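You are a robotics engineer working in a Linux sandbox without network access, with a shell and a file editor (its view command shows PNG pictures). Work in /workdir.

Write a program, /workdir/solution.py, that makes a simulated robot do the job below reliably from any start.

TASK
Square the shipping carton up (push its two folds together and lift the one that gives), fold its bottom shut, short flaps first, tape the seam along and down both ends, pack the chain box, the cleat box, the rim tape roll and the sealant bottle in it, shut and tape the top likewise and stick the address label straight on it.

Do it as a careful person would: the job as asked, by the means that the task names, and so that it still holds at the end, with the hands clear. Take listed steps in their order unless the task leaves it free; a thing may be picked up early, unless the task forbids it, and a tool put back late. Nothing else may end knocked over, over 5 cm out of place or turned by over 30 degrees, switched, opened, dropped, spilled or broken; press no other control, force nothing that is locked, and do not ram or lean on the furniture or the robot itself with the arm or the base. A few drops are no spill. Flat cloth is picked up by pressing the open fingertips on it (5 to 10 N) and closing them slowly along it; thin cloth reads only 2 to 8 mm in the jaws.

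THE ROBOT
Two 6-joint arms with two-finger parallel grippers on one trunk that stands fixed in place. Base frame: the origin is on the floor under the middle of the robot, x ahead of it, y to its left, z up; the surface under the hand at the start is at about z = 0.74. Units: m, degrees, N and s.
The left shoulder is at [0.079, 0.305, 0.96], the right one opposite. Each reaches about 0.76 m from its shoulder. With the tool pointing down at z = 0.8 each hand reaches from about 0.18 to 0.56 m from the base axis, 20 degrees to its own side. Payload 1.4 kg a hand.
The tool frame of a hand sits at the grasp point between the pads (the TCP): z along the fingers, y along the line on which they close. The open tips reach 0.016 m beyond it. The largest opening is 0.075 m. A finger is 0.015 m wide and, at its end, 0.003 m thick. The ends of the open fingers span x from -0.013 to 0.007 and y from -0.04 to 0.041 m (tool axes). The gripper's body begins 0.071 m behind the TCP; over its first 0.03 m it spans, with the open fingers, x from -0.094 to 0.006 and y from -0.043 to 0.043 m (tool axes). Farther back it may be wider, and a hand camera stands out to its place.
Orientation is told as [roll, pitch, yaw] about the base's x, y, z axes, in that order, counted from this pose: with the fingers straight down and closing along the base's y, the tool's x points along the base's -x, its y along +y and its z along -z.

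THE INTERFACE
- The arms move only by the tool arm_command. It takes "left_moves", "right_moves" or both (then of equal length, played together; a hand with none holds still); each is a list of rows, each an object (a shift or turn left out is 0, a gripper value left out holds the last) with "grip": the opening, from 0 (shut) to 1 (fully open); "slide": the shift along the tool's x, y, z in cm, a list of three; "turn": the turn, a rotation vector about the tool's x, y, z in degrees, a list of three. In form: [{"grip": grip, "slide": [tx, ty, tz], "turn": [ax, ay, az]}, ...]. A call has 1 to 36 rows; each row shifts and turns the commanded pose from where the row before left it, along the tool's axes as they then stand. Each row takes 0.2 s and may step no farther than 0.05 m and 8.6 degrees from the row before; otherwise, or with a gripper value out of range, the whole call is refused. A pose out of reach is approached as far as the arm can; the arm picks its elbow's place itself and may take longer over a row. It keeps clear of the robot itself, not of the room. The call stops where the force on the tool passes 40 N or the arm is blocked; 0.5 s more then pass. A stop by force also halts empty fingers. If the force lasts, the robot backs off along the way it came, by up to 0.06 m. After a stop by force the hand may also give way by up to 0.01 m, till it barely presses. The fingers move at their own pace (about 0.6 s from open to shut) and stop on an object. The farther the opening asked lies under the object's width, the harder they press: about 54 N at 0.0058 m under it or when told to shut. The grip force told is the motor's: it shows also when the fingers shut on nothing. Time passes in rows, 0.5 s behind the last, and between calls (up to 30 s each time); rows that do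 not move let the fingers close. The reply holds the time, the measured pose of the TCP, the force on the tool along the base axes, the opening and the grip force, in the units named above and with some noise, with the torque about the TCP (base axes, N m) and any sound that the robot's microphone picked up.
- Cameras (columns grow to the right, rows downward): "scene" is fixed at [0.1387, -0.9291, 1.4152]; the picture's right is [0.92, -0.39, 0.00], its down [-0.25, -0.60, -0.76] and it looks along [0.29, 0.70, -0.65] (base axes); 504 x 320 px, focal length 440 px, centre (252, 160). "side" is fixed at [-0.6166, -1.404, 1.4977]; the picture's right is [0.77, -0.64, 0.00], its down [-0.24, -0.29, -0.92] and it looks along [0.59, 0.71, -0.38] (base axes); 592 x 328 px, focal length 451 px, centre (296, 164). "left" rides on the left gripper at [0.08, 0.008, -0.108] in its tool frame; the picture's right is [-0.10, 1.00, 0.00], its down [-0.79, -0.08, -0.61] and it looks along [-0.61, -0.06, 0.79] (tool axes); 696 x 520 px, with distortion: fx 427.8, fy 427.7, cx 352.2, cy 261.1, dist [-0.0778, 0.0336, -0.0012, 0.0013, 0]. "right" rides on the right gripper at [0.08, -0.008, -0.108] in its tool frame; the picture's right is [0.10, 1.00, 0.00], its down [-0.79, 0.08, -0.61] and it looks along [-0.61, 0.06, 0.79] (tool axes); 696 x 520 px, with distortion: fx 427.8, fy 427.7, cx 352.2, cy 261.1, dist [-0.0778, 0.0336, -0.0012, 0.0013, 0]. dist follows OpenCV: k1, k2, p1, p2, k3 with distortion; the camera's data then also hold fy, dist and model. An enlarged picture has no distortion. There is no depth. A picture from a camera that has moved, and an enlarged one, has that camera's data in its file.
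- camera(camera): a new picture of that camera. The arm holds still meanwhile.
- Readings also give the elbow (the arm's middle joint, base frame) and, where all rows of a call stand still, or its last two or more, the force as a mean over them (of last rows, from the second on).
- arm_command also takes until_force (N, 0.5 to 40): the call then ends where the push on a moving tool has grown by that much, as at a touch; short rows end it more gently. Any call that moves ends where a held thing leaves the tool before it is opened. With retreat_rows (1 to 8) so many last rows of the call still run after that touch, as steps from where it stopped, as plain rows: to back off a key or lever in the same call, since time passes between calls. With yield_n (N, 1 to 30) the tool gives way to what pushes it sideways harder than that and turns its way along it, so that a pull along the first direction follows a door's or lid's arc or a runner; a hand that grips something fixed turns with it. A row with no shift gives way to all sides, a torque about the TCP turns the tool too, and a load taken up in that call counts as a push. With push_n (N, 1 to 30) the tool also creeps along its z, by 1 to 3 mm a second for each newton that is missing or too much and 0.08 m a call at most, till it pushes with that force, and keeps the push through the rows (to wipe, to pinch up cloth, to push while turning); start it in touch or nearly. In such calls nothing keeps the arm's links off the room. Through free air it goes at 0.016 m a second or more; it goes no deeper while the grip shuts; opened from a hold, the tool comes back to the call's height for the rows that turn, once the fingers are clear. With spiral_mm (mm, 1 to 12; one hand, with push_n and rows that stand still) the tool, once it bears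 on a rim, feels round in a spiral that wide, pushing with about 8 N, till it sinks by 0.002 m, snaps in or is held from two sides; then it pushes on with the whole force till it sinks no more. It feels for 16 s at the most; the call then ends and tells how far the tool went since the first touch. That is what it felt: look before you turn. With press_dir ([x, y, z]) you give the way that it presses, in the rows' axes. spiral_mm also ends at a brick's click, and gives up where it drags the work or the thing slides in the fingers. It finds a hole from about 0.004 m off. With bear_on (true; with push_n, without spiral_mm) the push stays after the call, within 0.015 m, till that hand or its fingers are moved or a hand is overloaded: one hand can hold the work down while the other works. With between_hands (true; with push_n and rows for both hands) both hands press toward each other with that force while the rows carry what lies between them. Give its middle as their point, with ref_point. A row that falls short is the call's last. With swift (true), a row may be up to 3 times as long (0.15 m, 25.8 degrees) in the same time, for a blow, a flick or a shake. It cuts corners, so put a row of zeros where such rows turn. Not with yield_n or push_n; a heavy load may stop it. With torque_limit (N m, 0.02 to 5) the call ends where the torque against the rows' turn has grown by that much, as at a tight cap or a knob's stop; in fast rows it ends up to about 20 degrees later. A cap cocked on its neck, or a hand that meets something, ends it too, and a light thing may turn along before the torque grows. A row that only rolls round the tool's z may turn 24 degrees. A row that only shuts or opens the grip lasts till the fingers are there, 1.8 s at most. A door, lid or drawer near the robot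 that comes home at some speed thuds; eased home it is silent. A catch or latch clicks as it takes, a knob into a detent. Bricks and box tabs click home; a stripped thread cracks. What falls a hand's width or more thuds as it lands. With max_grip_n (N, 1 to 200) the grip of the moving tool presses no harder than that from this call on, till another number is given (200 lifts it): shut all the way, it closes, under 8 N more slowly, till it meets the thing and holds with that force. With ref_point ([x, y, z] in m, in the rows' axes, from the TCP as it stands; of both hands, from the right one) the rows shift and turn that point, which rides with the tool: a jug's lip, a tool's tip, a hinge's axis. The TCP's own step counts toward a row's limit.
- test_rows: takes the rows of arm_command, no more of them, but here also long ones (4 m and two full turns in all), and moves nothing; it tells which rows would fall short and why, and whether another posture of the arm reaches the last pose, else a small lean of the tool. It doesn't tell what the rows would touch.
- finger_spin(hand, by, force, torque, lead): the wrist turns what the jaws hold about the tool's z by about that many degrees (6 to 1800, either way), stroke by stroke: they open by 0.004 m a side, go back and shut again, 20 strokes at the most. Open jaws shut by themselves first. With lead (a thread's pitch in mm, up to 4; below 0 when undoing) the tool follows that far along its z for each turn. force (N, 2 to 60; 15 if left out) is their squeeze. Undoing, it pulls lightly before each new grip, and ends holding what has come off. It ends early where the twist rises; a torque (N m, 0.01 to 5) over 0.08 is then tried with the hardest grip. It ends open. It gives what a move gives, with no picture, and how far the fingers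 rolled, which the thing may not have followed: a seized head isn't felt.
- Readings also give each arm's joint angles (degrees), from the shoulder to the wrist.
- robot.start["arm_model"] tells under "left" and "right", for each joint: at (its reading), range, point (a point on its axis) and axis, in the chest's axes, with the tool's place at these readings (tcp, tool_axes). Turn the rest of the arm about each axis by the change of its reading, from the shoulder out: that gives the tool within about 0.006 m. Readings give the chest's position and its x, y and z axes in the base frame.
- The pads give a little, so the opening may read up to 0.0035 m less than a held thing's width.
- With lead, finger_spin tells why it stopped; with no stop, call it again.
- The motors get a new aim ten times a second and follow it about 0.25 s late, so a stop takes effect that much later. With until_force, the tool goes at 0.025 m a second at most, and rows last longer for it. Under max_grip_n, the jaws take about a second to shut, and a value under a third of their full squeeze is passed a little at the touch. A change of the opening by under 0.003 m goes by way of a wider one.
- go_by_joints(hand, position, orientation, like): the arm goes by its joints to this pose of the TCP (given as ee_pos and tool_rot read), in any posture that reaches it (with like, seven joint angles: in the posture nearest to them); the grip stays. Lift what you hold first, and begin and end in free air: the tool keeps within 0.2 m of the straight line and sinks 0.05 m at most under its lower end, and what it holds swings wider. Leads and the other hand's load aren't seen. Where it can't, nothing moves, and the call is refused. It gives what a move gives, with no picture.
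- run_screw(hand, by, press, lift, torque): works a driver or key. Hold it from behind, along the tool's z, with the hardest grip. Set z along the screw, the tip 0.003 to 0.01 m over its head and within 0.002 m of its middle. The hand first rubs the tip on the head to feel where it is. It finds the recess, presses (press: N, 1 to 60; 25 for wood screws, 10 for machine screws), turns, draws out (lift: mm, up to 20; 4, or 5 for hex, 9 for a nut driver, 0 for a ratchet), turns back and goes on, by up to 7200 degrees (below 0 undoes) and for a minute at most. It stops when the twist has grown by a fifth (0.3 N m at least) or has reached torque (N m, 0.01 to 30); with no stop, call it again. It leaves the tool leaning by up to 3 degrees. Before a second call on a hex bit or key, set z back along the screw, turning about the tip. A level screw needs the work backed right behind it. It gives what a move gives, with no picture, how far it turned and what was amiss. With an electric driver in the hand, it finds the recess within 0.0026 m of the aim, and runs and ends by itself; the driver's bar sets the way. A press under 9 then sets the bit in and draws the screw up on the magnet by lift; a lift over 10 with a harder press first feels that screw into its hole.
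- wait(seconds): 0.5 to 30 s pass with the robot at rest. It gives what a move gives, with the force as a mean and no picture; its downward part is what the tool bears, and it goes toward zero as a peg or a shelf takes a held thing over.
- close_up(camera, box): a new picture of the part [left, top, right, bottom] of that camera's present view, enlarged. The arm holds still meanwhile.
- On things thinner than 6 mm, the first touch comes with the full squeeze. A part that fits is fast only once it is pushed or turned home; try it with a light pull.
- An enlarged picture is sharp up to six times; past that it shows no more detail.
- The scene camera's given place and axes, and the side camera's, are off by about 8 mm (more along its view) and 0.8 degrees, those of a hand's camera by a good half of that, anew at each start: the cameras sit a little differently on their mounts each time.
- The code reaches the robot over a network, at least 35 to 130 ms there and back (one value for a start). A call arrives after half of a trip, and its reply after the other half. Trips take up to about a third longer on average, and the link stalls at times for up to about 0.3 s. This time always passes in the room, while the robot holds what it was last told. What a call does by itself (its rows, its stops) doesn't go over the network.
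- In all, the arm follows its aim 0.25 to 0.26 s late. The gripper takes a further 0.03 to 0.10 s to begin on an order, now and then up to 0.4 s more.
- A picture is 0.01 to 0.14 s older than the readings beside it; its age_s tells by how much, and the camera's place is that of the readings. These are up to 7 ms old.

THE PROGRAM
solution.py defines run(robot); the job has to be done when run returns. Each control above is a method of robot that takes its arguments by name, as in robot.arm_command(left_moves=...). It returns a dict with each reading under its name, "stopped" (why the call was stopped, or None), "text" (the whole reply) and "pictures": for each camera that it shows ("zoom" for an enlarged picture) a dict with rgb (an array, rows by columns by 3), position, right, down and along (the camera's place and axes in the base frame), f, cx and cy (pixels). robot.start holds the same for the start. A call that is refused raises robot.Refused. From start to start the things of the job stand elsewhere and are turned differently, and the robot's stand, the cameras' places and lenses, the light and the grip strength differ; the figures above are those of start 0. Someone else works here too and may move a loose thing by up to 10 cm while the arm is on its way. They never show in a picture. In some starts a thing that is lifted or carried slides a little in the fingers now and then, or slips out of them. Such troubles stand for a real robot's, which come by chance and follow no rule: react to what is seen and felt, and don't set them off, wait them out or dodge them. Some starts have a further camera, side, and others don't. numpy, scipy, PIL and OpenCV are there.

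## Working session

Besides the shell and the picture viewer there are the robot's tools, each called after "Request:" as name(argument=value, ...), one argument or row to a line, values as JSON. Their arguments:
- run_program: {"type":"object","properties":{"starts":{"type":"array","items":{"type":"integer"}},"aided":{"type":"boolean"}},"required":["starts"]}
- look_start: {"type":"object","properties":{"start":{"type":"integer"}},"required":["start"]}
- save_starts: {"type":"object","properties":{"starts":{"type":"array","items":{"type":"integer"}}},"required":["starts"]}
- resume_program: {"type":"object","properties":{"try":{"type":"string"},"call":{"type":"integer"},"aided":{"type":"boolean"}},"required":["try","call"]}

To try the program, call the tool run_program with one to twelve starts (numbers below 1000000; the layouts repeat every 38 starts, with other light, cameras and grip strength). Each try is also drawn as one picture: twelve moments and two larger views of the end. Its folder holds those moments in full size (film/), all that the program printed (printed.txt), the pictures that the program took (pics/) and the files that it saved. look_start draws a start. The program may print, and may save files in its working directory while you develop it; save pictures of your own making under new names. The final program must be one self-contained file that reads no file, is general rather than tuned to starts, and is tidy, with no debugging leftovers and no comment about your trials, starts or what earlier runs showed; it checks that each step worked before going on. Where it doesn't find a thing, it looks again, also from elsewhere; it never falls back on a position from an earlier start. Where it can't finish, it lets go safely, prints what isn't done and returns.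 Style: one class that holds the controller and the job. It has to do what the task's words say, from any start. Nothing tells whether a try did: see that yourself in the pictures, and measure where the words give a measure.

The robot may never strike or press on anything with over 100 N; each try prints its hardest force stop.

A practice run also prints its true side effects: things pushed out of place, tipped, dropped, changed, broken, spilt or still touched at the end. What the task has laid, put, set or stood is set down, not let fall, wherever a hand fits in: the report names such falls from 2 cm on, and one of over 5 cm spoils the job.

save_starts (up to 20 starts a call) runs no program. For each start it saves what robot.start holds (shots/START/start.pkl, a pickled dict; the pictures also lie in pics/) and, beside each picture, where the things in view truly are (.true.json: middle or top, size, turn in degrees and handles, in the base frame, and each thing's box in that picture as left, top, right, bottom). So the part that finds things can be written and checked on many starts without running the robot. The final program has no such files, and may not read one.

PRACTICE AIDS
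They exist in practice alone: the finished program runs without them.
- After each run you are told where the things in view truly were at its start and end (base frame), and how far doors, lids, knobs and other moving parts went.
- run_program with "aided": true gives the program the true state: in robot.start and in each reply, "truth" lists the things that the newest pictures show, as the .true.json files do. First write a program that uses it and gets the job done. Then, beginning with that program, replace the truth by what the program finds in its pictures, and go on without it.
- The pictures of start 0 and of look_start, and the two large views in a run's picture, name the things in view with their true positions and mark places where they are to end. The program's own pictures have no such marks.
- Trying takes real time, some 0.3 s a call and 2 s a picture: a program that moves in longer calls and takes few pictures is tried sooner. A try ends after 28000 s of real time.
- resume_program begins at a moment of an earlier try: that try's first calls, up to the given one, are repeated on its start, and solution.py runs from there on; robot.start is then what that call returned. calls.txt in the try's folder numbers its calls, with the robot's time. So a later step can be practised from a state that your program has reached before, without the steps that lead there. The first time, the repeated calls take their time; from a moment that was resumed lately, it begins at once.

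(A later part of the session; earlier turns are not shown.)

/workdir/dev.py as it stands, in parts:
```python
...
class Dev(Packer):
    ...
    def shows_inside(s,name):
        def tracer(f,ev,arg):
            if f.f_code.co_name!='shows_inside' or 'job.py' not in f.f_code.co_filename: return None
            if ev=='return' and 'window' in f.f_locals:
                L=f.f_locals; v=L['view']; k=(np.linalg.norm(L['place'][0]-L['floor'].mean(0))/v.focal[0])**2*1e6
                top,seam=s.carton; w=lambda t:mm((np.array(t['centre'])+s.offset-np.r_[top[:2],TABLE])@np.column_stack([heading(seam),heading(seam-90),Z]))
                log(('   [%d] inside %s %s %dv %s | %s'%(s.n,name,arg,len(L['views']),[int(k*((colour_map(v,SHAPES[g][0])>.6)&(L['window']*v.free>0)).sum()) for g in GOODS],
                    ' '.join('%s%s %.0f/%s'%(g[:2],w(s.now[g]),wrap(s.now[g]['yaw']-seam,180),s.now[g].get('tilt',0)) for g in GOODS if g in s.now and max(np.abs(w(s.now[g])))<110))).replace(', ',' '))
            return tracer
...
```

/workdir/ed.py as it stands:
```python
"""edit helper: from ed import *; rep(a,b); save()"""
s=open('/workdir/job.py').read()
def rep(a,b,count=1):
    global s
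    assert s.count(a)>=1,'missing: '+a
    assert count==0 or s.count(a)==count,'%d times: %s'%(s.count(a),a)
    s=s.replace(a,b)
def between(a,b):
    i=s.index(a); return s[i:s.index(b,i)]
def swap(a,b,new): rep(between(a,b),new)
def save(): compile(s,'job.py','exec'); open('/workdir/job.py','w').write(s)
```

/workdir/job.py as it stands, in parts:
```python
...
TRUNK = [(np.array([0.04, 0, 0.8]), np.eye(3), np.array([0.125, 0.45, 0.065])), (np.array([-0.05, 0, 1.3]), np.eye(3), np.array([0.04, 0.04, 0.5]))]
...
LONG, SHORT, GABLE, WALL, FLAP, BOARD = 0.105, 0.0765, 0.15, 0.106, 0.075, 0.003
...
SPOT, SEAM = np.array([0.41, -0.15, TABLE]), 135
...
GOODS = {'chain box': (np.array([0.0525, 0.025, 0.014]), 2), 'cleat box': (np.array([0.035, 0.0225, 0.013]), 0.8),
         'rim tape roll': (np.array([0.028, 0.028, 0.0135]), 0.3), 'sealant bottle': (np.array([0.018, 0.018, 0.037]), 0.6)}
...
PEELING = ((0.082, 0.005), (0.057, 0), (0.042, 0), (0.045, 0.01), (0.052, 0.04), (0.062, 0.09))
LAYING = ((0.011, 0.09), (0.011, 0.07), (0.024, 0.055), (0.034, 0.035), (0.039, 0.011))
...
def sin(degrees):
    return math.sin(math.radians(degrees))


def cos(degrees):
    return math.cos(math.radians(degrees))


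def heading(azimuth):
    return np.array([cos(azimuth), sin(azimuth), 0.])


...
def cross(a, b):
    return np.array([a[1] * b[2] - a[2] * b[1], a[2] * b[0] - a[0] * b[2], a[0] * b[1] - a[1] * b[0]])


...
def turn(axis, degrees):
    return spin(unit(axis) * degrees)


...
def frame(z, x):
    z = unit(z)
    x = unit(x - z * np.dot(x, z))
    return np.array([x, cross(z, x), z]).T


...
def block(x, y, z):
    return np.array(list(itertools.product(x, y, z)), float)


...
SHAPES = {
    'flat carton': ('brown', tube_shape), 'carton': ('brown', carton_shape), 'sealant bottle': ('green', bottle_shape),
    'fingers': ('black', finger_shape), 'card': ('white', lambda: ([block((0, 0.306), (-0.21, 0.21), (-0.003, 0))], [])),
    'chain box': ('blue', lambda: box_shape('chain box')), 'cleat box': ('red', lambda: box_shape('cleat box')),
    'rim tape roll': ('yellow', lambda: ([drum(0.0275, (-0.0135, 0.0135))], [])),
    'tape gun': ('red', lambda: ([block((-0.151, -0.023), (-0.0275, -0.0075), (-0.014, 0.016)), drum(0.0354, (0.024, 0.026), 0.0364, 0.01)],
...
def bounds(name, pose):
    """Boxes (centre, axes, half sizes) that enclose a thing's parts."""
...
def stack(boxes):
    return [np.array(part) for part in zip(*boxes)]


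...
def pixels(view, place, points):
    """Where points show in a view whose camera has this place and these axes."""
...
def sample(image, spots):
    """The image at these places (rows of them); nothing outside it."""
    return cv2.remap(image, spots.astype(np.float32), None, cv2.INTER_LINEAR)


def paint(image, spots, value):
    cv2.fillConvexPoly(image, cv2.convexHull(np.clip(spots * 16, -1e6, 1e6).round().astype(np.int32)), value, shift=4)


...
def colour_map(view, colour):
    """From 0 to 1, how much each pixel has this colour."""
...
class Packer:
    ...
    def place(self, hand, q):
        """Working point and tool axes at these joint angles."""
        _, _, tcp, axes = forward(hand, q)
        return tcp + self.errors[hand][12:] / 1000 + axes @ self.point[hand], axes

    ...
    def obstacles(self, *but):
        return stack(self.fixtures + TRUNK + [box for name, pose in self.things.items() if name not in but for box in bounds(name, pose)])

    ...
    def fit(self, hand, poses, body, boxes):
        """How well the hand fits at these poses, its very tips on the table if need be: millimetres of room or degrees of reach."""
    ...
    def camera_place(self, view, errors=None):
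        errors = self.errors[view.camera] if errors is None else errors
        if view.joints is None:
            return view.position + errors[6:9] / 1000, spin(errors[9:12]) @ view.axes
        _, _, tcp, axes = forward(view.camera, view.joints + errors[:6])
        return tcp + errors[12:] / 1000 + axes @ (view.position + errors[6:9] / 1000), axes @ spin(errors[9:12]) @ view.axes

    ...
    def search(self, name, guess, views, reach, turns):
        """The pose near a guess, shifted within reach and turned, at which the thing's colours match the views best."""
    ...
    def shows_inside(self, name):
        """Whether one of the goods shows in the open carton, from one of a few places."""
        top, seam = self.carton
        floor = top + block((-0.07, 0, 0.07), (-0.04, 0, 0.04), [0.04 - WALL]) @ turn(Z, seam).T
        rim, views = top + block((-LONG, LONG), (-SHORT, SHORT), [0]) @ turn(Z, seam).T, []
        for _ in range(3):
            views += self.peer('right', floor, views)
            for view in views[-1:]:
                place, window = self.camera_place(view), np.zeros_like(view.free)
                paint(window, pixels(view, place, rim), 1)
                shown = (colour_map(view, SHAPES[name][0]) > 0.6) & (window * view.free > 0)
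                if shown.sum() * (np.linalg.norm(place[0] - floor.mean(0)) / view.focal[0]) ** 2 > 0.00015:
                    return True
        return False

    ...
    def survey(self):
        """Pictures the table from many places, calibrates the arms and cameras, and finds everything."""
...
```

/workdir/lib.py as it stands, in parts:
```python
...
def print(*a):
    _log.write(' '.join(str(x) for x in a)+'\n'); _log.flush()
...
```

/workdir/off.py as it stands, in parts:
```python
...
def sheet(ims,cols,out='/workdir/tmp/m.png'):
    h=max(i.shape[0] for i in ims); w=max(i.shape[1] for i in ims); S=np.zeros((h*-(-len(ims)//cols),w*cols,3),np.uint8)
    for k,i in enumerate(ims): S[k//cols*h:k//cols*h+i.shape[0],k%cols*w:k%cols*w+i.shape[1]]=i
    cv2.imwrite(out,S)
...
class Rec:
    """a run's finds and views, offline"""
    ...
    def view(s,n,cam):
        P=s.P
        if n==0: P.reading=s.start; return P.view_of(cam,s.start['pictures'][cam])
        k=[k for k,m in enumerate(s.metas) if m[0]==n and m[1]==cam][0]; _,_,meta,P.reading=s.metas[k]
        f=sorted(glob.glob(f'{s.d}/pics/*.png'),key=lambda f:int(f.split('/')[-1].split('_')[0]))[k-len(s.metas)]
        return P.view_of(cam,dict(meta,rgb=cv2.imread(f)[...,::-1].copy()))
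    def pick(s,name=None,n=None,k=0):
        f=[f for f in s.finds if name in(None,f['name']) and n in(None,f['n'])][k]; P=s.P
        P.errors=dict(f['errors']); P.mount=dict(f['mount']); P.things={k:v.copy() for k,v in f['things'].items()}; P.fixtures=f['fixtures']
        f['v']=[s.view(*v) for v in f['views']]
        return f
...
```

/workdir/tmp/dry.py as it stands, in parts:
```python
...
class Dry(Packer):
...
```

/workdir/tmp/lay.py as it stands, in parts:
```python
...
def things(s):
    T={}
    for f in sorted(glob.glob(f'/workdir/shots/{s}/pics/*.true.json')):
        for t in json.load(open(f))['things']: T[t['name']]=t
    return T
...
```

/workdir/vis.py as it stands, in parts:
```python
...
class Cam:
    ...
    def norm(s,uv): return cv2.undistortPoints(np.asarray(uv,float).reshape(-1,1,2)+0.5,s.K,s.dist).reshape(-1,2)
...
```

```bash
cd /workdir; sed -n '/^def colour_map/,/^class Packer/p;/def view_of/,/def search(/p;/def pack(/,/the tape gun ----/p' job.py; cat > tmp/a.py <<'EOF'
from off import *
R=Rec('074_start41'); f=R.pick('rim tape roll',665); P=R.P
ns=[m[:2] for m in R.metas if 645<m[0]<=660]; print(ns)
ims=[]
for n,c in ns:
    v=R.view(n,c); ims.append(cv2.resize(v.rgb[...,::-1],None,fx=.6,fy=.6)); ims.append(cv2.resize(np.dstack([(colour_map(v,'yellow')*255).astype(np.uint8)]*3),None,fx=.6,fy=.6))
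    t=f['truth']['rim tape roll']['centre']; ring=np.array([np.array(t)+Z*.0135+heading(a)*.023 for a in range(0,360,45)])
    sp=pixels(v,P.camera_place(v),ring); a=[sample(x.astype(np.float32),sp[None])[0] for x in v.tint[:2]]
    print(n,np.round(np.degrees(np.arctan2(a[1],a[0]))),np.round(np.hypot(*a),2),sample(v.rgb,sp[None])[0][:3].tolist())
sheet(ims[::2]+ims[1::2],len(ns))
EOF
./py tmp/a.py
```

```text
def colour_map(view, colour):
    """From 0 to 1, how much each pixel has this colour."""
    if colour == 'black':
        return np.clip(1.3 - 1.3 * view.rgb.mean(2, dtype=np.float32) / view.brightness, 0, 1)
    if colour == 'white':
        return np.clip(0.5 + np.log(view.rgb.mean(2, dtype=np.float32) / view.brightness + 0.01), 0, 1)
    hue, leeway, half = COLOURS[colour]
    red, blue = view.tint.astype(np.float32)
    along, aside = red * float(cos(hue)) + blue * float(sin(hue)), blue * float(cos(hue)) - red * float(sin(hue))
    return np.clip(along / (2 * half), 0, 1) * np.clip(3 - 2.5 * np.abs(aside) / (np.abs(along) * float(np.radians(leeway)) + 0.03), 0, 1)


Trouble = RuntimeError


class Packer:
    def view_of(self, camera, picture):
        """A picture made ready for measuring: its lens, its place, what the robot hides in it and its colours."""
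        view = SimpleNamespace(
            camera=camera, rgb=picture['rgb'], position=np.array(picture['position']), joints=None,
            axes=Rotation.from_matrix(np.column_stack([picture[k] for k in ('right', 'down', 'along')])).as_matrix(),
            focal=np.array([picture['f'], picture.get('fy', picture['f'])]), centre=np.array([picture['cx'], picture['cy']]) - 0.5,
            distortion=picture.get('dist', [0] * 4)[:4], free=np.full(picture['rgb'].shape[:2], 255, np.uint8))
        if camera in HANDS:
            tcp, axes = self.read_pose(camera)
            view.position, view.axes = (view.position - tcp) @ axes + self.mount[camera], axes.T @ view.axes
            for part in finger_shape(self.opening(camera))[0]:
                paint(view.free, pixels(view, (view.position, view.axes), part), 0)
            view.joints, view.free = inverse(camera, tcp, axes)[0], cv2.erode(view.free, np.ones((9, 9)))
            view.free[round(len(view.free) * 0.77):] = 0
        place = self.camera_place(view)
        rim = np.array([place[1] @ heading(a) for a in range(0, 360, 45)])
        for hand in set(HANDS) - {camera}:
            q = self.joints(hand)
            balls = self.balls(hand, q, hand_balls(self.opening(hand)))
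            for group in *np.split(balls, [15, 30, 42, 46, 51, 53]), *np.split(pillar(hand, q)[[0, 1, 1, -1]], 2):
                group = group[(group[:, :3] - place[0]) @ place[1][:, 2] > 0.02]
                if len(group):
                    paint(view.free, pixels(view, place, (group[:, None, :3] + (group[:, 3, None, None] + 0.008) * rim).reshape(-1, 3)), 0)
        logs = np.log(cv2.GaussianBlur(view.rgb.astype(np.float32), (0, 0), 0.7) + 5)
        tint = np.array([logs[..., 0] - logs[..., 1], logs[..., 2] - logs[..., 1]])
        grey = (np.hypot(*tint) < 0.27) & (view.free > 0) & (logs[..., 1] > 3.7) & (logs.max(2) < 5.5)
        view.tint = (tint - np.median(tint[:, grey], axis=1)[:, None, None] if grey.any() else tint).astype(np.float16)
        spots = pixels(view, place, block(np.arange(0.32, 0.58, 0.005), np.arange(-0.6, 0.5, 0.005), [TABLE]))[None]
        table = sample(view.rgb, spots)[sample(grey.astype(np.uint8), spots) > 0]
        view.brightness = float(np.median(table if len(table) > 50 else view.rgb))
        return view

    def search(self, name, guess, views, reach, turns):
    def pack(self, name):
        """Brings one of the goods to where the right hand can take it, and puts it into the carton."""
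        def nearness(pose):
            return -10 * np.linalg.norm(pose[:2] - HANDOVER[:2])

        (along, across, height), (turned, *lean), _, _ = PACKING[name]
        if name in self.things:
            self.ready()
            self.look_for(name)
        for _ in range(6):
            if name not in self.things:
                return
            grasp = self.packing_grasp(name, self.things[name], self.obstacles(name))
            if grasp.worth < -1 or self.things[name][4:].any():
                if not self.set_aside(name, [], nearness):
                    other = max(set(GOODS) & set(self.things) - {name} or {name}, key=lambda other: nearness(self.things[other]))
                    self.look_for(other)
                    self.set_aside(other, [(HANDOVER, np.eye(3), np.array([0.14, 0.11, 0.3]))], nearness)
                continue
            top, seam = self.carton
            self.take(grasp)
            self.put('right', np.r_[top[:2], TABLE + height] + heading(seam) * along + heading(seam - 90) * across,
                     tool(seam + turned, *lean, 0), 0.22 - height + extents(name, grasp.lying)[2], 0.012 + 0.006 * self.failures)
            self.find_lost()
        raise Trouble(f'the {name} does not get into the carton')

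    # ---- the tape gun ----
[(654, 'right'), (657, 'right'), (660, 'right')]
654 [-69. -66. -67. -70. -71. -69. -69. -69.] [0.53 0.54 0.66 0.79 0.85 0.75 0.66 0.57] [[214, 157, 88], [192, 137, 77], [167, 115, 56]]
657 [-67. -66. -69. -68. -64. -64. -69. -69.] [0.52 0.48 0.52 0.54 0.66 0.59 0.55 0.59] [[200, 145, 82], [191, 139, 82], [214, 157, 89]]
660 [-70. -68. -68. -70. -69. -70. -70. -70.] [0.72 0.66 0.58 0.57 0.59 0.57 0.59 0.67] [[197, 138, 63], [178, 124, 60], [193, 138, 73]]
```

View /workdir/tmp/m.png

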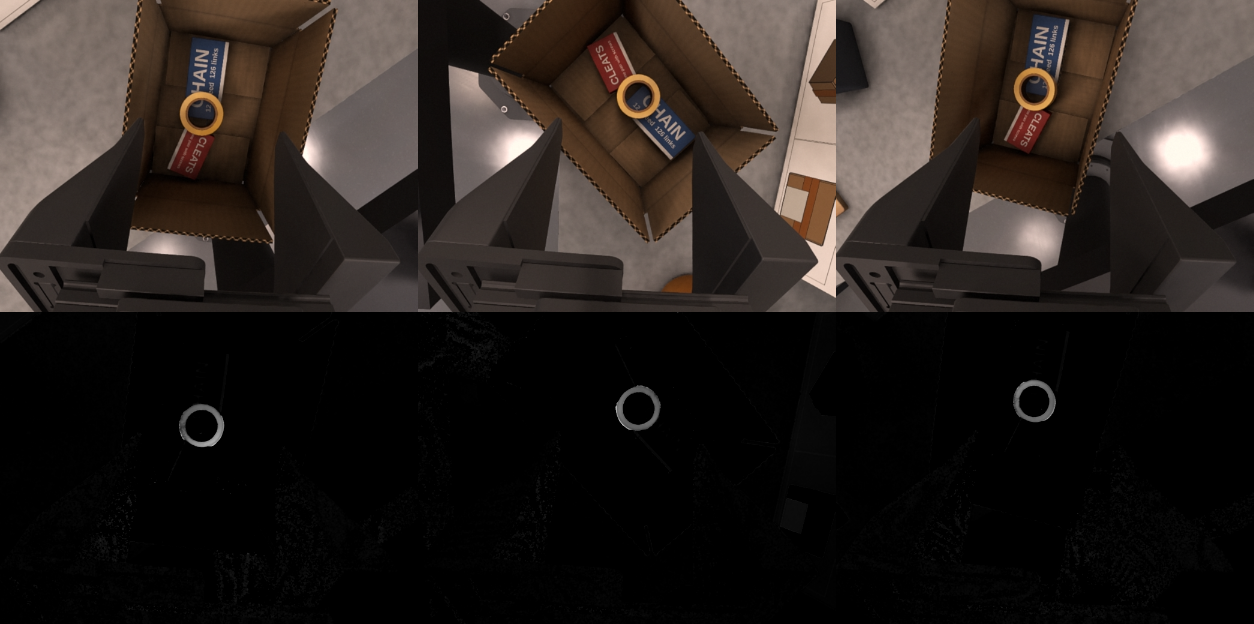

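```bash
cd /workdir; cat > tmp/ins.py <<'EOF'
from off import *
import re
for run in sys.argv[1:]:
  for d in sorted(glob.glob(f'/workdir/runs/{run}_start*')):
    try: L=[l for l in open(d+'/log.txt') if ' inside ' in l]
    except: continue
    if not L: continue
    R=Rec(d.split('/')[-1]); P=R.P; out=[]
    for l in L:
        n=int(re.search(r'\[(\d+)\]',l)[1]); k=max(i for i,f in enumerate(R.finds) if f['n']<=n and f['name']=='carton')
        f=R.finds[min(k+1,len(R.finds)-1)]; P.errors=dict(f['errors']); P.mount=dict(f['mount']); P.things=dict(f['things'])
        try: v=R.view(n,'right')
        except Exception as e: continue
        top,seam=P.carton; place=P.camera_place(v); w=np.zeros_like(v.free)
        paint(w,pixels(v,place,top+block((-LONG,LONG),(-SHORT,SHORT),[0])@turn(Z,seam).T),1)
        k=(np.linalg.norm(place[0]-top+Z*(WALL-.04))/v.focal[0])**2*1e6
        out.append('/'.join('%d'%(k*((cv2.blur(colour_map(v,SHAPES[g][0]),(5,5))>.25)&(w*v.free>0)).sum()) for g in GOODS))
    print(d[-11:],*out)
EOF
./py tmp/ins.py 067 070 073 074 2>&1 | tail -30
```

```text
070_start16 0/0/0/0 3959/10/0/0 3428/3569/0/0 2758/2688/1382/0
070_start23 4153/0/0/0 3358/3397/0/0 2293/2830/1085/0
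070_start37 0/0/0/0 3660/0/0/0 3652/3326/0/0 3069/2475/1104/0 2413/3088/985/416
/070_start4 3806/0/0/0 3201/3140/0/0 1928/2814/1742/0 2735/2525/1342/503
074_start40 3987/0/0/0 3518/3580/0/0 2508/3033/1375/0 2776/2398/1146/495
074_start41 3716/16/0/0 3486/3626/0/0 2746/2625/1256/0 2777/2568/1236/0
074_start45 3619/0/0/0 2578/4/0/0 3216/3292/0/0 2487/2737/1497/0 2391/2578/1402/456
074_start46 3546/17/3/0 3184/3368/0/0 2394/2498/1311/0 2400/2691/1320/439
074_start47 3984/0/0/0 3443/3424/0/0 2272/3104/1620/0 2567/2811/1146/453
074_start48 3621/0/0/0 3515/3285/0/0 2844/2318/1402/0 2638/2703/1443/452
074_start49 3858/0/0/0 3702/3501/0/0 2532/2877/1528/0 2806/2860/1622/509
074_start51 4283/0/0/0 3736/3581/0/0 2868/2462/1207/0 2831/2618/1124/455
```

```bash
cd /workdir; awk '/^== 15/,0' runs/074_start45/trace.txt | grep 'stick_label\|label\|Trying' | cut -c1-170 | head -48
```

```text
== 15 stick the label on [call 889, t 1903, real 1756, cpu 89]
   [900] found address label 3v 1.00/62 u0.6 [583 -1 813] -89  err [-1 2 -2] 0.0
   [902] stick_label:1760 |l [516 7 841] e[14 9 23] a6 F[-2 -2 -1] w30
   [904] glance address label 1v 0.94/67 u0.8 [574 -3 813] -89  err [-10 0 -2] -0.1
   [905] stick_label:1763 |l [526 -10 842] e[9 -6 29] a5 F[1 0 -3] w30
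   [906] stick_label:1765 |l [540 -14 839] e[8 -10 26] a5 F[1 1 -2] w30
   [908] stick_label:1767 |l [513 -4 897] e[1 0 -6] a1 F[-1 0 1]
   [909] stick_label:1769 |l [427 -116 935] e[2 2 -2] a1 F[-1 0 1]
   [910] stick_label:1771 |l [424 -119 935] e[-1 -1 -2] a0 F[-1 0 1]
   [911] stick_label:1771 |l [424 -118 937] e[0 0 -1] a0 F[-1 1 1]
   [912] stick_label:1772 |l [405 -100 863] e[-1 -2 4] a1 F[0 0 0]
   [915] stick_label:1774 |r [439 -123 879] e[3 6 1] a1 F[0 0 1]
   [916] stick_label:1775 |r [441 -123 855] e[5 6 8] a1 F[1 1 -7]
   [918] stick_label:1777 |l [387 -81 864] e[-1 -1 -3] a1 F[-2 2 2] w10
   [919] stick_label:1778 |l [360 -54 908] e[0 -2 1] a1 F[-2 2 2] w10
   [922] stick_label:1782 |r [422 -136 855] e[5 5 8] a1 F[1 1 -8]
   [924] stick_label:1782 |r [454 -106 856] e[6 5 9] a1 F[1 1 -8]
   [926] stick_label:1782 |r [392 -105 856] e[4 7 8] a1 F[1 1 -8]
   [928] stick_label:1782 |r [425 -74 857] e[6 6 9] a1 F[1 1 -8]
   [930] stick_label:1782 |r [451 -165 855] e[5 6 8] a1 F[1 0 -7]
   [932] stick_label:1782 |r [484 -135 856] e[6 6 9] a1 F[1 1 -8]
   [934] stick_label:1785 |r [480 -135 882] e[2 5 -5] a1 F[0 -1 2]
   [939] MISSED loose label 3v 0.31/226 u1.6 [512 -79 848] 268  err [-72 -76 33] -2.7
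   [941] MISSED loose label 4v 0.27/246 u0.8 [566 -31 847] 265  err [-18 -28 32] -5.5
   [945] MISSED loose label 7v 0.38/367 u0.6 [563 10 847] 266  err [-21 13 32] -4.9
   [947] MISSED loose label 8v 0.30/99 u1.2 [689 -162 847] 205  err [105 -159 32] -66.5
   !! TROUBLE ['label:1802']
Trying to stick the label on: the label is not on the carton
   [955] MISSED loose label 3v 0.29/101 u1.4 [539 -42 847] 266  err [-45 -39 32] -5.2
   [957] MISSED loose label 4v 0.25/139 u1.3 [539 -45 847] 270  err [-45 -42 32] -0.8
   [961] MISSED loose label 7v 0.20/152 u1.3 [688 -170 848] 216  err [104 -166 33] -55.0
   [963] MISSED loose label 8v 0.32/198 u1.0 [667 -185 848] 233  err [83 -181 33] -37.9
   [976] found address label 3v 1.00/137 u0.5 [583 -4 812] -89  err [-1 0 -3] 0.1
   [978] stick_label:1760 |l [515 0 839] e[15 5 21] a5 F[-2 -1 -1] w30
   [980] glance address label 1v 0.32/75 u1.9 [597 -3 812] -90  err [23 13 -24] -16.9 tilt 36
   !! TROUBLE ['label:1799', 'stick_label:1761', 'glance:1014']
Trying to stick the label on: the address label is not where it was
   [990] MISSED loose label 3v 0.52/75 u0.6 [394 -100 848] 227  err [362 -681 -72] -41.1 tilt 91
   [992] MISSED loose label 4v 0.48/44 u1.8 [561 -308 848] 179  err [528 -889 -72] -89.3 tilt 91
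   [996] MISSED loose label 7v 0.20/123 u1.5 [694 -155 848] 200  err [662 -736 -72] -67.9 tilt 91
   [998] MISSED loose label 8v 0.39/36 u1.9 [698 -404 848] 264  err [666 -985 -72] -3.6 tilt 91
   [1010] MISSED address label 3v 0.27/95 u2.2 [637 -95 812] -84  err [146 -198 -83] 49.6 tilt 97
   [1012] MISSED address label 4v 0.17/130 u1.1 [657 -91 812] -53  err [127 -267 72] 5.8
   [1016] MISSED address label 7v 0.12/138 u1.2 [577 225 812] -37  err [47 49 72] 22.3
   [1018] MISSED address label 8v 0.11/161 u1.2 [577 225 812] -37  err [47 49 72] 22.3
   !! TROUBLE ['label:1799', 'stick_label:1753', 'look_for:982']
Trying to stick the label on: the address label is not to be found
   [1027] MISSED loose label 3v 0.32/95 u1.0 [380 -88 847] 227  err [-150 -263 107] -74.4
```

```bash
cd /workdir; for s in 47 48 40; do awk '/^== 15/,0' runs/074_start$s/trace.txt | grep 'stick_label:17[0-7]\|label \|Trying' | grep -v 'MISSED\|:177[4578]'| cut -c1-120 | head -24; echo; done; cat tmp/dry.py
```

```text
== 15 stick the label on [call 992, t 2038, real 1923, cpu 100]
   [1003] found address label 3v 1.00/213 u0.3 [544 26 813] -76  err [2 0 -2] 0.1
   [1005] stick_label:1760 |l [477 14 841] e[12 8 23] a5 F[-3 -1 -1] w30
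   [1007] glance address label 1v 0.99/73 u0.7 [539 24 813] -76  err [-3 -1 -2] 0.3
   [1008] stick_label:1763 |l [492 7 837] e[8 -4 24] a5 F[1 0 -3] w30
   [1009] stick_label:1764 |l [492 5 834] e[9 -6 20] a6 F[0 1 -4] w29
   [1010] stick_label:1764 |l [493 4 830] e[9 -6 17] a6 F[-2 1 -5] w29
   [1011] stick_label:1764 |l [492 4 829] e[9 -6 15] a7 F[-2 2 -7] w29
   [1012] stick_label:1765 |l [498 5 828] e[-1 -9 14] a6 F[1 2 -7] w29
   [1014] stick_label:1767 |l [478 9 898] e[-1 0 -5] a1 F[0 0 1]
   [1015] stick_label:1769 |l [425 -125 935] e[0 -2 -2] a1 F[0 0 0]
   [1016] stick_label:1771 |l [426 -124 939] e[0 -1 1] a0 F[0 0 0]
   [1017] stick_label:1772 |l [407 -102 863] e[1 0 5] a1 F[1 0 -1]
Trying to stick the label on: the label is not on the carton
   [1060] found loose label 3v 0.58/110 u1.4 [527 -25 848] 193  err [-15 -50 33] 89.2
   [1072] found address label 3v 0.99/120 u0.4 [544 26 813] -76  err [2 0 -2] -0.3
   [1074] stick_label:1760 |l [464 6 820] e[-1 -1 2] a0 F[1 0 -1] w30
   [1075] glance address label 1v 1.00/62 u0.5 [543 26 813] -76  err [1 0 -2] 0.1
   [1076] stick_label:1763 |l [485 9 814] e[-3 -2 0] a0 F[1 0 -1] w30
   [1077] stick_label:1764 |l [488 12 814] e[0 0 1] a0 F[1 0 -1] w30
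   [1078] stick_label:1765 |l [503 16 816] e[1 1 2] a1 F[1 0 -1] w30
   [1080] stick_label:1767 |l [482 11 898] e[-1 0 -5] a1 F[-1 0 1]
   [1081] stick_label:1769 |l [421 -141 934] e[2 1 -3] a0 F[-1 1 1]
   [1082] stick_label:1771 |l [418 -143 935] e[-1 -1 -3] a1 F[-1 0 1]

== 15 stick the label on [call 1041, t 2319, real 2273, cpu 101]
   [1052] found address label 3v 1.00/192 u0.4 [541 107 813] -90  err [2 1 -2] -0.1
   [1054] stick_label:1760 |l [458 103 816] e[-1 -5 -1] a0 F[0 0 0] w30
   [1055] glance address label 1v 0.96/79 u0.7 [537 102 813] -91  err [-1 -5 -2] -0.6
   [1056] stick_label:1763 |l [477 98 811] e[-3 -5 -2] a0 F[2 -1 -2] w30
   [1057] stick_label:1764 |l [480 102 812] e[0 -1 -1] a1 F[1 0 -1] w30
   [1058] stick_label:1765 |l [496 102 813] e[1 0 0] a1 F[1 0 -1] w30
   [1060] stick_label:1767 |l [473 99 897] e[-2 -4 -6] a1 F[-2 1 1]
   [1061] stick_label:1769 |l [424 -126 935] e[-1 -2 -3] a0 F[-2 2 1]
   [1062] stick_label:1771 |l [426 -126 937] e[1 -2 0] a0 F[-2 3 2]
   [1063] stick_label:1771 |l [426 -126 937] e[1 -2 0] a0 F[-2 4 2]
   [1064] stick_label:1771 |l [426 -124 935] e[1 0 -2] a1 F[-3 4 3]
   [1065] stick_label:1772 |l [404 -103 856] e[-2 1 -2] a1 F[-2 3 2]
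   [1098] found loose label 7v 0.59/187 u1.4 [504 17 847] 270  err [-40 -86 32] -1.9
Trying to stick the label on: the label is not on the carton
   [1127] found address label 3v 1.00/111 u0.5 [545 102 813] -88  err [2 0 -2] 0.3
   [1129] stick_label:1760 |l [463 94 816] e[-1 -5 -1] a1 F[1 0 -1] w30
   [1130] glance address label 1v 0.98/52 u0.9 [540 96 813] -88  err [-3 -6 -2] -0.3
   [1131] stick_label:1763 |l [481 90 812] e[-2 -4 -1] a0 F[3 -1 -2] w30
   [1132] stick_label:1764 |l [483 93 813] e[0 -1 0] a1 F[2 0 -1] w30
   [1133] stick_label:1765 |l [498 95 813] e[0 0 0] a1 F[2 0 -2] w30
   [1135] stick_label:1767 |l [476 92 897] e[-2 -2 -6] a1 F[-2 1 1]
   [1136] stick_label:1769 |l [427 -126 940] e[2 0 3] a1 F[-1 1 0]
   [1137] stick_label:1771 |l [426 -126 937] e[0 0 -1] a0 F[-1 1 0]

== 15 stick the label on [call 941, t 2026, real 1967, cpu 96]
   [952] found address label 3v 1.00/248 u0.3 [533 214 814] -90  err [0 0 -1] 0.1
   [954] stick_label:1760 |l [450 214 824] e[-1 1 5] a1 F[6 -2 -4] w30
   [955] glance address label 1v 1.00/73 u0.7 [529 212 814] -90  err [-4 -2 -1] -0.1
   [956] stick_label:1763 |l [474 212 820] e[2 0 6] a0 F[3 -1 -2] w30
   [957] stick_label:1764 |l [471 213 813] e[-1 0 -1] a1 F[2 -1 -1] w30
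   [958] stick_label:1765 |l [483 211 812] e[-3 -2 -2] a1 F[3 -1 -2] w30
   [960] stick_label:1767 |l [467 213 905] e[0 0 1] a0 F[2 0 -1]
   [961] stick_label:1769 |l [424 -126 945] e[3 0 8] a1 F[1 -2 -2]
   [962] stick_label:1771 |l [422 -125 939] e[1 1 2] a1 F[1 -3 -2]
   [963] stick_label:1771 |l [420 -126 937] e[-1 1 -1] a1 F[2 -3 -2]
   [964] stick_label:1772 |l [400 -109 868] e[-1 -3 9] a1 F[3 -5 -4]
   [991] found loose label 3v 0.95/137 u0.6 [433 -136 848] 222  err [3 2 -2] -0.1

from off import *
import job,traceback
SC=pickle.load(open('tmp/scene.pkl','rb'))
def shift_of(st):
    g=SC[st]['gun']; d=np.round((g[:2]-[.505,-.58])/.05)*.05
    return np.r_[{16:(0,0),24:(-.05,-.05)}.get(st,d),0]
class Dry(Packer):
    def __init__(s,st):
        S=pickle.load(open(f'shots/{st}/start.pkl','rb')); s.st=st
        super().__init__(SimpleNamespace(start=S,Refused=ValueError)); s.reading=dict(S); s.notes={}; s.title=''; s.carries=[]; s.rows=0; s.wid=None
        s.lenses={c:s.view_of(c,S['pictures'][c]) for c in HANDS}
    def call(s,control,**kw):
        s.heard+='rip'
        for h in HANDS:
            p,R=s.goal[h][:2]; s.reading[h+'_ee_pos']=p-R@s.point[h]; s.reading[h+'_tool_rot']=Rotation.from_matrix(R@DOWN).as_euler('xyz',degrees=True)
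            for r in kw.get(h+'_moves',[]):
                if 'grip' in r: s.reading[h+'_grip_width']=max(r['grip']*.075,s.wid or 0); assert 0<=r['grip']<=1,r
        s.rows+=max(len(kw.get(h+'_moves',[])) for h in HANDS)+2.5
        s.reading['t']=s.rows*.2; s.reading['stopped']=None; s.reading['text']=''; return s.reading
    def grip(s,h,o,*a):
        f=sys._getframe(1); s.wid=f.f_locals['grasp'].width if f.f_code.co_name=='take' else 0
        super().grip(h,o,*a); s.wid=None
    def note(s,k,v,lim):
        if v<lim and v<s.notes.get((s.title,k),99): s.notes[s.title,k]=v
    def aim(s,h,p,R,F):
        f=sys._getframe(2)
        while f.f_code.co_name in('go','shift','move','<dictcomp>','push','roll','lead','unrolls','hop','settle'): f=f.f_back
        q,m=s.solve(h,p,R); s.note(h[0]+"J%d@%s"%(1+np.minimum(q-LOW,HIGH-q).argmin(),f.f_code.co_name),m,2)
        L,b=s.levers(h,q); s.note(h[0]+'trail',-np.abs(np.degrees((L@F+b)/STIFFNESS)).max(),-13.5)
        balls=s.balls(h,q,s.body(h))
        for k,pose in s.things.items():
            if 'carton' in k or k==s.target: continue
            s.note(h[0]+'-'+k.split()[-1 if 'tape' in k else 0]+'@%d'%f.f_lineno,box_gaps(balls,stack(bounds(k,pose))).min()*1000,2)
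        return super().aim(h,p,R,F)
    target=None
    def picture(s,h): return SimpleNamespace(camera=h,joints=s.joints(h))
    def overviews(s,p): return []
    def find(s,name,views,guesses,*a):
        s.things[name]=guesses[0].copy(); s.target=name; s.lost.discard(name)
        if name=='carton':
            for k,pose in s.things.items():
                if k!='carton':
                    cs=solids('carton',guesses[0])[0]; cs=np.vstack([cs,(cs[:,None]+cs[None]).reshape(-1,3)/2])
                    s.note('carton-'+k,box_gaps(np.insert(cs,3,0,axis=1),stack(bounds(k,pose))).min()*1000,12)
        return True
    def check_unmoved(s,n): pass
    def taped(s): return True
    def sight_roller(s): s.travel('right',*s.gun_at(-.117,.04,15)); return np.zeros(3)
    def shows_inside(s,n): return np.linalg.norm((s.things[n]-s.things['carton'][:6])[:2])<.1
    def glance(s,n,h): return lambda p,R:(p,R)
    def nudge(s,f,by): s.carries.append('nudge%+.2f'%by); super().nudge(f,by)
    def joints(s,h): return inverse(h,*s.read_pose(h))[0]
    def take(s,g): s.target=g.name; super().take(g)
    def put(s,h,point,axes,over=.06,*a):
        g=s.held[h]; s.target=g.name
        s.carries.append(h[0]+g.name[:2]+('' if over>.1 else '%.0f'%(wrap(azimuth(axes[:,1])+90-s.gun_home[3])) if g.name=='tape gun' else '(%.2f,%.2f)'%tuple(point[:2]))); super().put(h,point,axes,over,*a)
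    def survey(s):
        T=things(s.st); d=shift_of(s.st); c=T['shipping carton']
        s.things={'flat carton':np.r_[c['centre'][:2],TABLE,c['yaw'],0,0,2],'card':np.r_[d+[.6825,-.24,TABLE],0,-60,0],'tape gun':SC[s.st]['gun']}
        for k in (*GOODS,'address label'): s.things[k]=np.r_[T[k]['centre'],T[k]['yaw'],0,0]
        s.fixtures+=bounds('card',s.things['card']+np.r_[Y*.72,NONE]); s.front=.25+d[0]; s.gun_home=s.things['tape gun']
        cells=block(np.arange(0,1,CELL),np.arange(-.8,.8,CELL),[TABLE]).reshape(200,-1,3)-d
        bad=((abs(cells[...,0]-.5)<.055)&(abs(cells[...,1]-.345)<.065))|((cells[...,1]>.43)&(cells[...,0]>.42))
        s.bare=cv2.distanceTransform((~bad).astype(np.uint8),cv2.DIST_L2,5)*CELL
        f=s.things['flat carton']; u,v=heading(f[3]),heading(f[3]+90); gaps=[]
        for th in (90,135):
            pts=np.array([f[:3]-u*.105+v*b+(u*cos(th)+Z*sin(th))*a for a in np.linspace(0,.15,16) for b in np.linspace(-.128,.128,15)])
            gaps.append(box_gaps(np.insert(pts,3,0,axis=1),stack(bounds('address label',s.things['address label']))).min()*1000)
    last=99
    def steps(s): return super().steps()[:s.last+1]
    def attempt(s,title,step):
        s.title=''.join(w[0] for w in title.split()) if len(title)>16 else title
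        try: step(); return True
        except Trouble as e: s.notes[s.title,str(e)+str([f.lineno for f in traceback.extract_tb(e.__traceback__)[1:]])]=0; return False
if __name__=='__main__':
    job.print=lambda *a:None; Dry.last=int(sys.argv.pop(1))
    for st in map(int,sys.argv[1:]):
        t=time.time(); D=Dry(st); D.run()
        print(st,'%.0fs cpu %.0fs sim'%(time.time()-t,D.rows*.2),' '.join(D.carries),'|','; '.join('%s:%s %.0f'%(*k,v) for k,v in D.notes.items()),flush=True)
```

```bash
cd /workdir; cat > e1.py <<'EOF'
from ed import *
rep("shown = (colour_map(view, SHAPES[name][0]) > 0.6) &","shown = (cv2.blur(colour_map(view, SHAPES[name][0]), (5, 5)) > 0.25) &")
save()
EOF
python3 e1.py; sed -i "s/colour_map(v,SHAPES\[g\]\[0\])>.6/colour_map(v,SHAPES[g][0])>.3/" dev.py; cat > tmp/lab.py <<'EOF'
from dry import *
def pinch(way, pitch, side, slant):
    return frame(way * cos(pitch) - Z * sin(pitch), cross(way, Z) * side) @ turn(Y, slant)
for st in range(38):
    D=Dry(st); D.survey(); del D.things['flat carton']
    for g in GOODS: del D.things[g]
    out=[]
    for d in ([0,0,0],[.015,.015,0],[0,-.05,0]):
        D.things['carton']=np.r_[SPOT+d,SEAM,0,0,0,0,0,90,90,90,90]; fed=D.things['address label']; top,seam=D.carton
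        ahead,way=heading(fed[3]+90),heading(seam); place=top+Z*.0015+heading(seam-90)*.037
        body=D.body('left',.03); b1,b2=D.obstacles('address label'),D.obstacles('address label','carton'); res=[]
        for slant,pitch,side in itertools.product((0,12,-12,24,-24,36,-36),(35,42,28,49,56),(1,-1)):
            peel=[(fed[:3]-ahead*b+Z*u,pinch(ahead,pitch,side,slant)) for b,u in PEELING]; lay=[(place+way*a+Z*u,pinch(-way,pitch,side,slant)) for a,u in LAYING]
            res.append((min(D.fit('left',peel,body,b1),D.fit('left',lay,body,b2),8),slant,pitch,side))
        out.append('%.0f %d/%d/%d'%max(res,key=lambda r:r[0]))
    print(st,np.round(fed[[0,1,3]],2),*out,sep=' | ')
EOF
./py tmp/lab.py; sed -n '/^def bounds/,/^def stack/p;/^def hand_balls/,/^def arm_balls/p' job.py
```

```text
0 | [   0.53    0.07 -111.  ] | 8 0/35/1 | 8 0/35/1 | 8 0/35/1
1 | [   0.6     0.16 -106.  ] | 8 0/35/1 | 8 0/35/1 | 8 0/35/1
2 | [  0.54   0.21 -90.  ] | 8 0/35/1 | 8 0/35/1 | 8 0/35/1
3 | [   0.64    0.16 -114.  ] | 8 0/35/1 | 8 0/35/1 | 8 0/35/1
4 | [  0.56  -0.01 -94.  ] | 8 24/35/1 | 8 24/35/1 | 8 -12/56/-1
5 | [   0.52    0.18 -114.  ] | 8 0/35/1 | 8 0/35/1 | 8 0/35/1
6 | [   0.56    0.16 -118.  ] | 8 0/35/1 | 8 0/35/1 | 8 0/35/1
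7 | [  0.59  -0.   -89.  ] | 8 -12/56/-1 | 8 24/28/1 | 8 0/49/-1
8 | [  0.72   0.13 -83.  ] | 8 0/35/-1 | 8 0/35/-1 | 8 0/35/-1
9 | [  0.54   0.03 -76.  ] | 8 -36/56/-1 | 3 36/28/1 | 8 -12/56/-1
10 | [  0.54   0.11 -90.  ] | 8 0/35/-1 | 8 0/35/-1 | 8 0/35/-1
11 | [  0.51   0.15 -89.  ] | 8 0/35/-1 | 8 0/35/-1 | 8 0/35/-1
12 | [   0.48    0.15 -118.  ] | 8 0/35/1 | 8 0/35/1 | 8 0/35/1
13 | [   0.49    0.2  -104.  ] | 8 0/35/1 | 8 0/35/1 | 8 0/35/1
14 | [  0.6    0.16 -88.  ] | 8 0/35/1 | 8 0/35/1 | 8 0/35/1
15 | [  0.69   0.11 -87.  ] | 8 0/35/1 | 8 0/35/1 | 8 0/35/1
16 | [  0.64   0.09 -62.  ] | 8 0/28/-1 | 8 0/28/-1 | 8 0/28/-1
17 | [  0.6    0.06 -74.  ] | 8 0/49/-1 | 8 0/56/-1 | 8 0/35/-1
18 | [  0.65   0.07 -96.  ] | 8 0/35/1 | 8 0/35/1 | 8 0/35/1
19 | [  0.66   0.   -94.  ] | 8 0/35/-1 | 8 0/28/1 | 8 0/35/-1
20 | [  0.63   0.12 -66.  ] | 8 0/35/-1 | 8 0/35/-1 | 8 0/35/-1
21 | [  0.59   0.06 -90.  ] | 8 0/49/-1 | 8 0/56/-1 | 8 0/35/-1
22 | [  0.42   0.19 -75.  ] | 8 0/35/-1 | 8 0/35/-1 | 8 0/35/-1
23 | [  0.54   0.16 -90.  ] | 8 0/35/1 | 8 0/35/1 | 8 0/35/1
24 | [  0.53   0.06 -95.  ] | 8 12/35/1 | 8 12/35/1 | 8 0/35/-1
25 | [  0.55   0.07 -82.  ] | 8 -12/49/-1 | 8 -12/56/-1 | 8 0/35/-1
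26 | [  0.59   0.21 -90.  ] | 8 0/35/1 | 8 0/35/1 | 8 0/35/1
27 | [  0.72   0.01 -83.  ] | 8 -12/35/-1 | 8 -12/35/-1 | 8 -12/35/-1
28 | [  0.52   0.09 -78.  ] | 8 -12/49/-1 | 8 -12/56/-1 | 8 0/35/-1
29 | [  0.7   0.1 -58. ] | 8 -12/28/-1 | 8 -12/28/-1 | 8 -12/28/-1
30 | [   0.62    0.09 -106.  ] | 8 0/35/1 | 8 0/35/1 | 8 0/35/1
31 | [  0.62   0.   -86.  ] | 8 -12/49/-1 | 8 -12/56/-1 | 8 0/35/-1
32 | [  0.56   0.17 -74.  ] | 8 0/35/-1 | 8 0/35/-1 | 8 0/35/-1
33 | [   0.47    0.16 -101.  ] | 8 0/35/-1 | 8 0/35/-1 | 8 0/35/-1
34 | [  0.5    0.14 -87.  ] | 8 0/35/-1 | 8 0/35/-1 | 8 0/35/-1
35 | [  0.63   0.06 -79.  ] | 8 0/35/-1 | 8 0/49/-1 | 8 0/35/-1
36 | [  0.59   0.21 -90.  ] | 8 0/35/1 | 8 0/35/1 | 8 0/35/1
37 | [  0.59   0.11 -90.  ] | 8 0/35/1 | 8 0/35/1 | 8 0/35/1
def hand_balls(opening):
    """Balls (x, y, z, radius in tool axes) that fill the gripper; the first 30 are the fingers."""
    balls = []
    for s in (1, -1):
        y = s * opening / 2
        balls += [np.linspace([0.001, y + s * 0.005, -0.004, 0.004], [-0.006, y + s * 0.012, -0.065, 0.012], 5),
                  np.linspace([-0.03, y + s * 0.005, 0, 0.004], [-0.088, y + s * 0.012, -0.055, 0.012], 6),
                  [[-0.04, y + s * 0.012, -0.05, 0.012]], [[x, y + s * 0.002, z, 0.002] for x, z in ((0.003, 0.014), (-0.009, 0.014), (-0.017, 0.008))]]
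    balls += [np.linspace([-0.012, y, -0.075, 0.016], [-0.083, y, -0.075, 0.016], 4) for y in (-0.03, 0, 0.03)]
    balls += [np.linspace([-0.046, 0, -0.11, 0.031], [-0.046, 0, -0.18, 0.031], 3), [[-0.085, 0, -0.098, 0.016]],
              np.linspace([0, 0, -0.124, 0.007], [0.06, 0, -0.124, 0.007], 4), [[0.085, 0, -0.121, 0.02]]]
    return np.vstack(balls)


def arm_balls(hand, q, held):
def bounds(name, pose):
    """Boxes (centre, axes, half sizes) that enclose a thing's parts."""
    boxes = []
    if name == 'carton':
        top = pose[6] + WALL
        for angle, out, width in zip(pose[9:], (X * LONG, -X * LONG, -Y * SHORT, Y * SHORT), (SHORT, SHORT, LONG, LONG)):
            along = Z * cos(angle) - unit(out) * sin(angle)
            boxes += [(out + Z * top / 2, frame(Z, out), np.array([BOARD, width, top / 2])),
                      (out + Z * top + along * FLAP / 2, frame(along, unit(out) + Z), np.array([BOARD, width, FLAP / 2]))]
    elif name == 'tape gun':
        boxes = [(np.array([0.036, 0.01, 0]), turn(Z, angle), np.array([0.055, 0.023, 0.028])) for angle in range(0, 180, 45)]
        boxes += [(np.array([x, y, 0]), np.eye(3), np.array(half)) for x, y, *half in ((-0.08, -0.017, 0.075, 0.011, 0.018), (0.11, -0.03, 0.045, 0.035, 0.029))]
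    else:
        parts = sum(SHAPES[name][1](*pose[6:]), [])
        boxes = [((part.max(0) + part.min(0)) / 2, np.eye(3), np.ptp(part, axis=0) / 2)
                 for part in (parts if len(parts) < 4 else [np.vstack(parts)])]
    axes = axes_of(pose)
    return [(pose[:3] + axes @ centre, axes @ own, half) for centre, own, half in boxes]


def stack(boxes):
```

```bash
cd /workdir; sed -n '/^SHAPES/,/^def axes_of/p' job.py; python3 - <<'EOF'
s=open('/workdir/tmp/lab.py').read()
s=s.replace("b1,b2=D.obstacles('address label'),","b1,b2=[p[:-1] for p in D.obstacles()] if 0 else stack(D.fixtures+TRUNK+bounds('carton',D.things['carton'])+bounds('address label',fed)[1:]),")
s=s.replace("res.append((min(D.fit('left',peel,body,b1),D.fit('left',lay,body,b2),8),slant,pitch,side))","w=min(D.fit('left',peel[:3],body,b1),D.fit('left',peel[3:],body[30:],b1),D.fit('left',lay,body,b2)); res.append((min(w,5)-abs(slant)/40-abs(pitch-35)/10,w,slant,pitch,side))")
s=s.replace("'%.0f %d/%d/%d'%max(res,key=lambda r:r[0])","'%.0f %d/%d/%d'%max(res,key=lambda r:r[0])[1:]").replace("([0,0,0],[.015,.015,0],[0,-.05,0])","([0,0,0],[.015,.015,0])").replace("range(38)","(0,4,7,8,9,16,17,19,21,24,25,27,28,29,31,35)")
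open('/workdir/tmp/lab.py','w').write(s)
EOF
./py tmp/lab.py
```

```text
SHAPES = {
    'flat carton': ('brown', tube_shape), 'carton': ('brown', carton_shape), 'sealant bottle': ('green', bottle_shape),
    'fingers': ('black', finger_shape), 'card': ('white', lambda: ([block((0, 0.306), (-0.21, 0.21), (-0.003, 0))], [])),
    'chain box': ('blue', lambda: box_shape('chain box')), 'cleat box': ('red', lambda: box_shape('cleat box')),
    'rim tape roll': ('yellow', lambda: ([drum(0.0275, (-0.0135, 0.0135))], [])),
    'tape gun': ('red', lambda: ([block((-0.151, -0.023), (-0.0275, -0.0075), (-0.014, 0.016)), drum(0.0354, (0.024, 0.026), 0.0364, 0.01)],
                                 [drum(0.055, (-0.025, 0.024), 0.0364, 0.01)])),
    'address label': ('white', lambda: ([LABEL], [block((-0.06, 0.06), (-0.034, 0.084), (-0.075, 0))])),
    'loose label': ('white', lambda: ([LABEL], []))}


def axes_of(pose):
0 | [   0.53    0.07 -111.  ] | 17 0/35/1 | 17 0/35/1
4 | [  0.56  -0.01 -94.  ] | 5 12/35/1 | 5 12/35/1
7 | [  0.59  -0.   -89.  ] | 6 24/35/1 | 6 24/35/1
8 | [  0.72   0.13 -83.  ] | 7 0/35/1 | 7 0/35/1
9 | [  0.54   0.03 -76.  ] | 10 -36/56/-1 | 3 36/28/1
16 | [  0.64   0.09 -62.  ] | 6 0/35/-1 | 6 0/35/-1
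17 | [  0.6    0.06 -74.  ] | 7 -24/35/-1 | 8 -24/42/-1
19 | [  0.66   0.   -94.  ] | 6 0/35/1 | 6 0/35/1
21 | [  0.59   0.06 -90.  ] | 8 12/35/1 | 8 12/35/1
24 | [  0.53   0.06 -95.  ] | 10 12/35/1 | 10 12/35/1
25 | [  0.55   0.07 -82.  ] | 11 -24/35/-1 | 7 36/35/1
27 | [  0.72   0.01 -83.  ] | 15 -12/35/-1 | 15 -12/35/-1
28 | [  0.52   0.09 -78.  ] | 15 -24/35/-1 | 7 -24/35/-1
29 | [  0.7   0.1 -58. ] | 15 -24/35/-1 | 15 -24/35/-1
31 | [  0.62   0.   -86.  ] | 5 24/35/1 | 5 24/35/1
35 | [  0.63   0.06 -79.  ] | 17 0/35/-1 | 12 -24/35/-1
```

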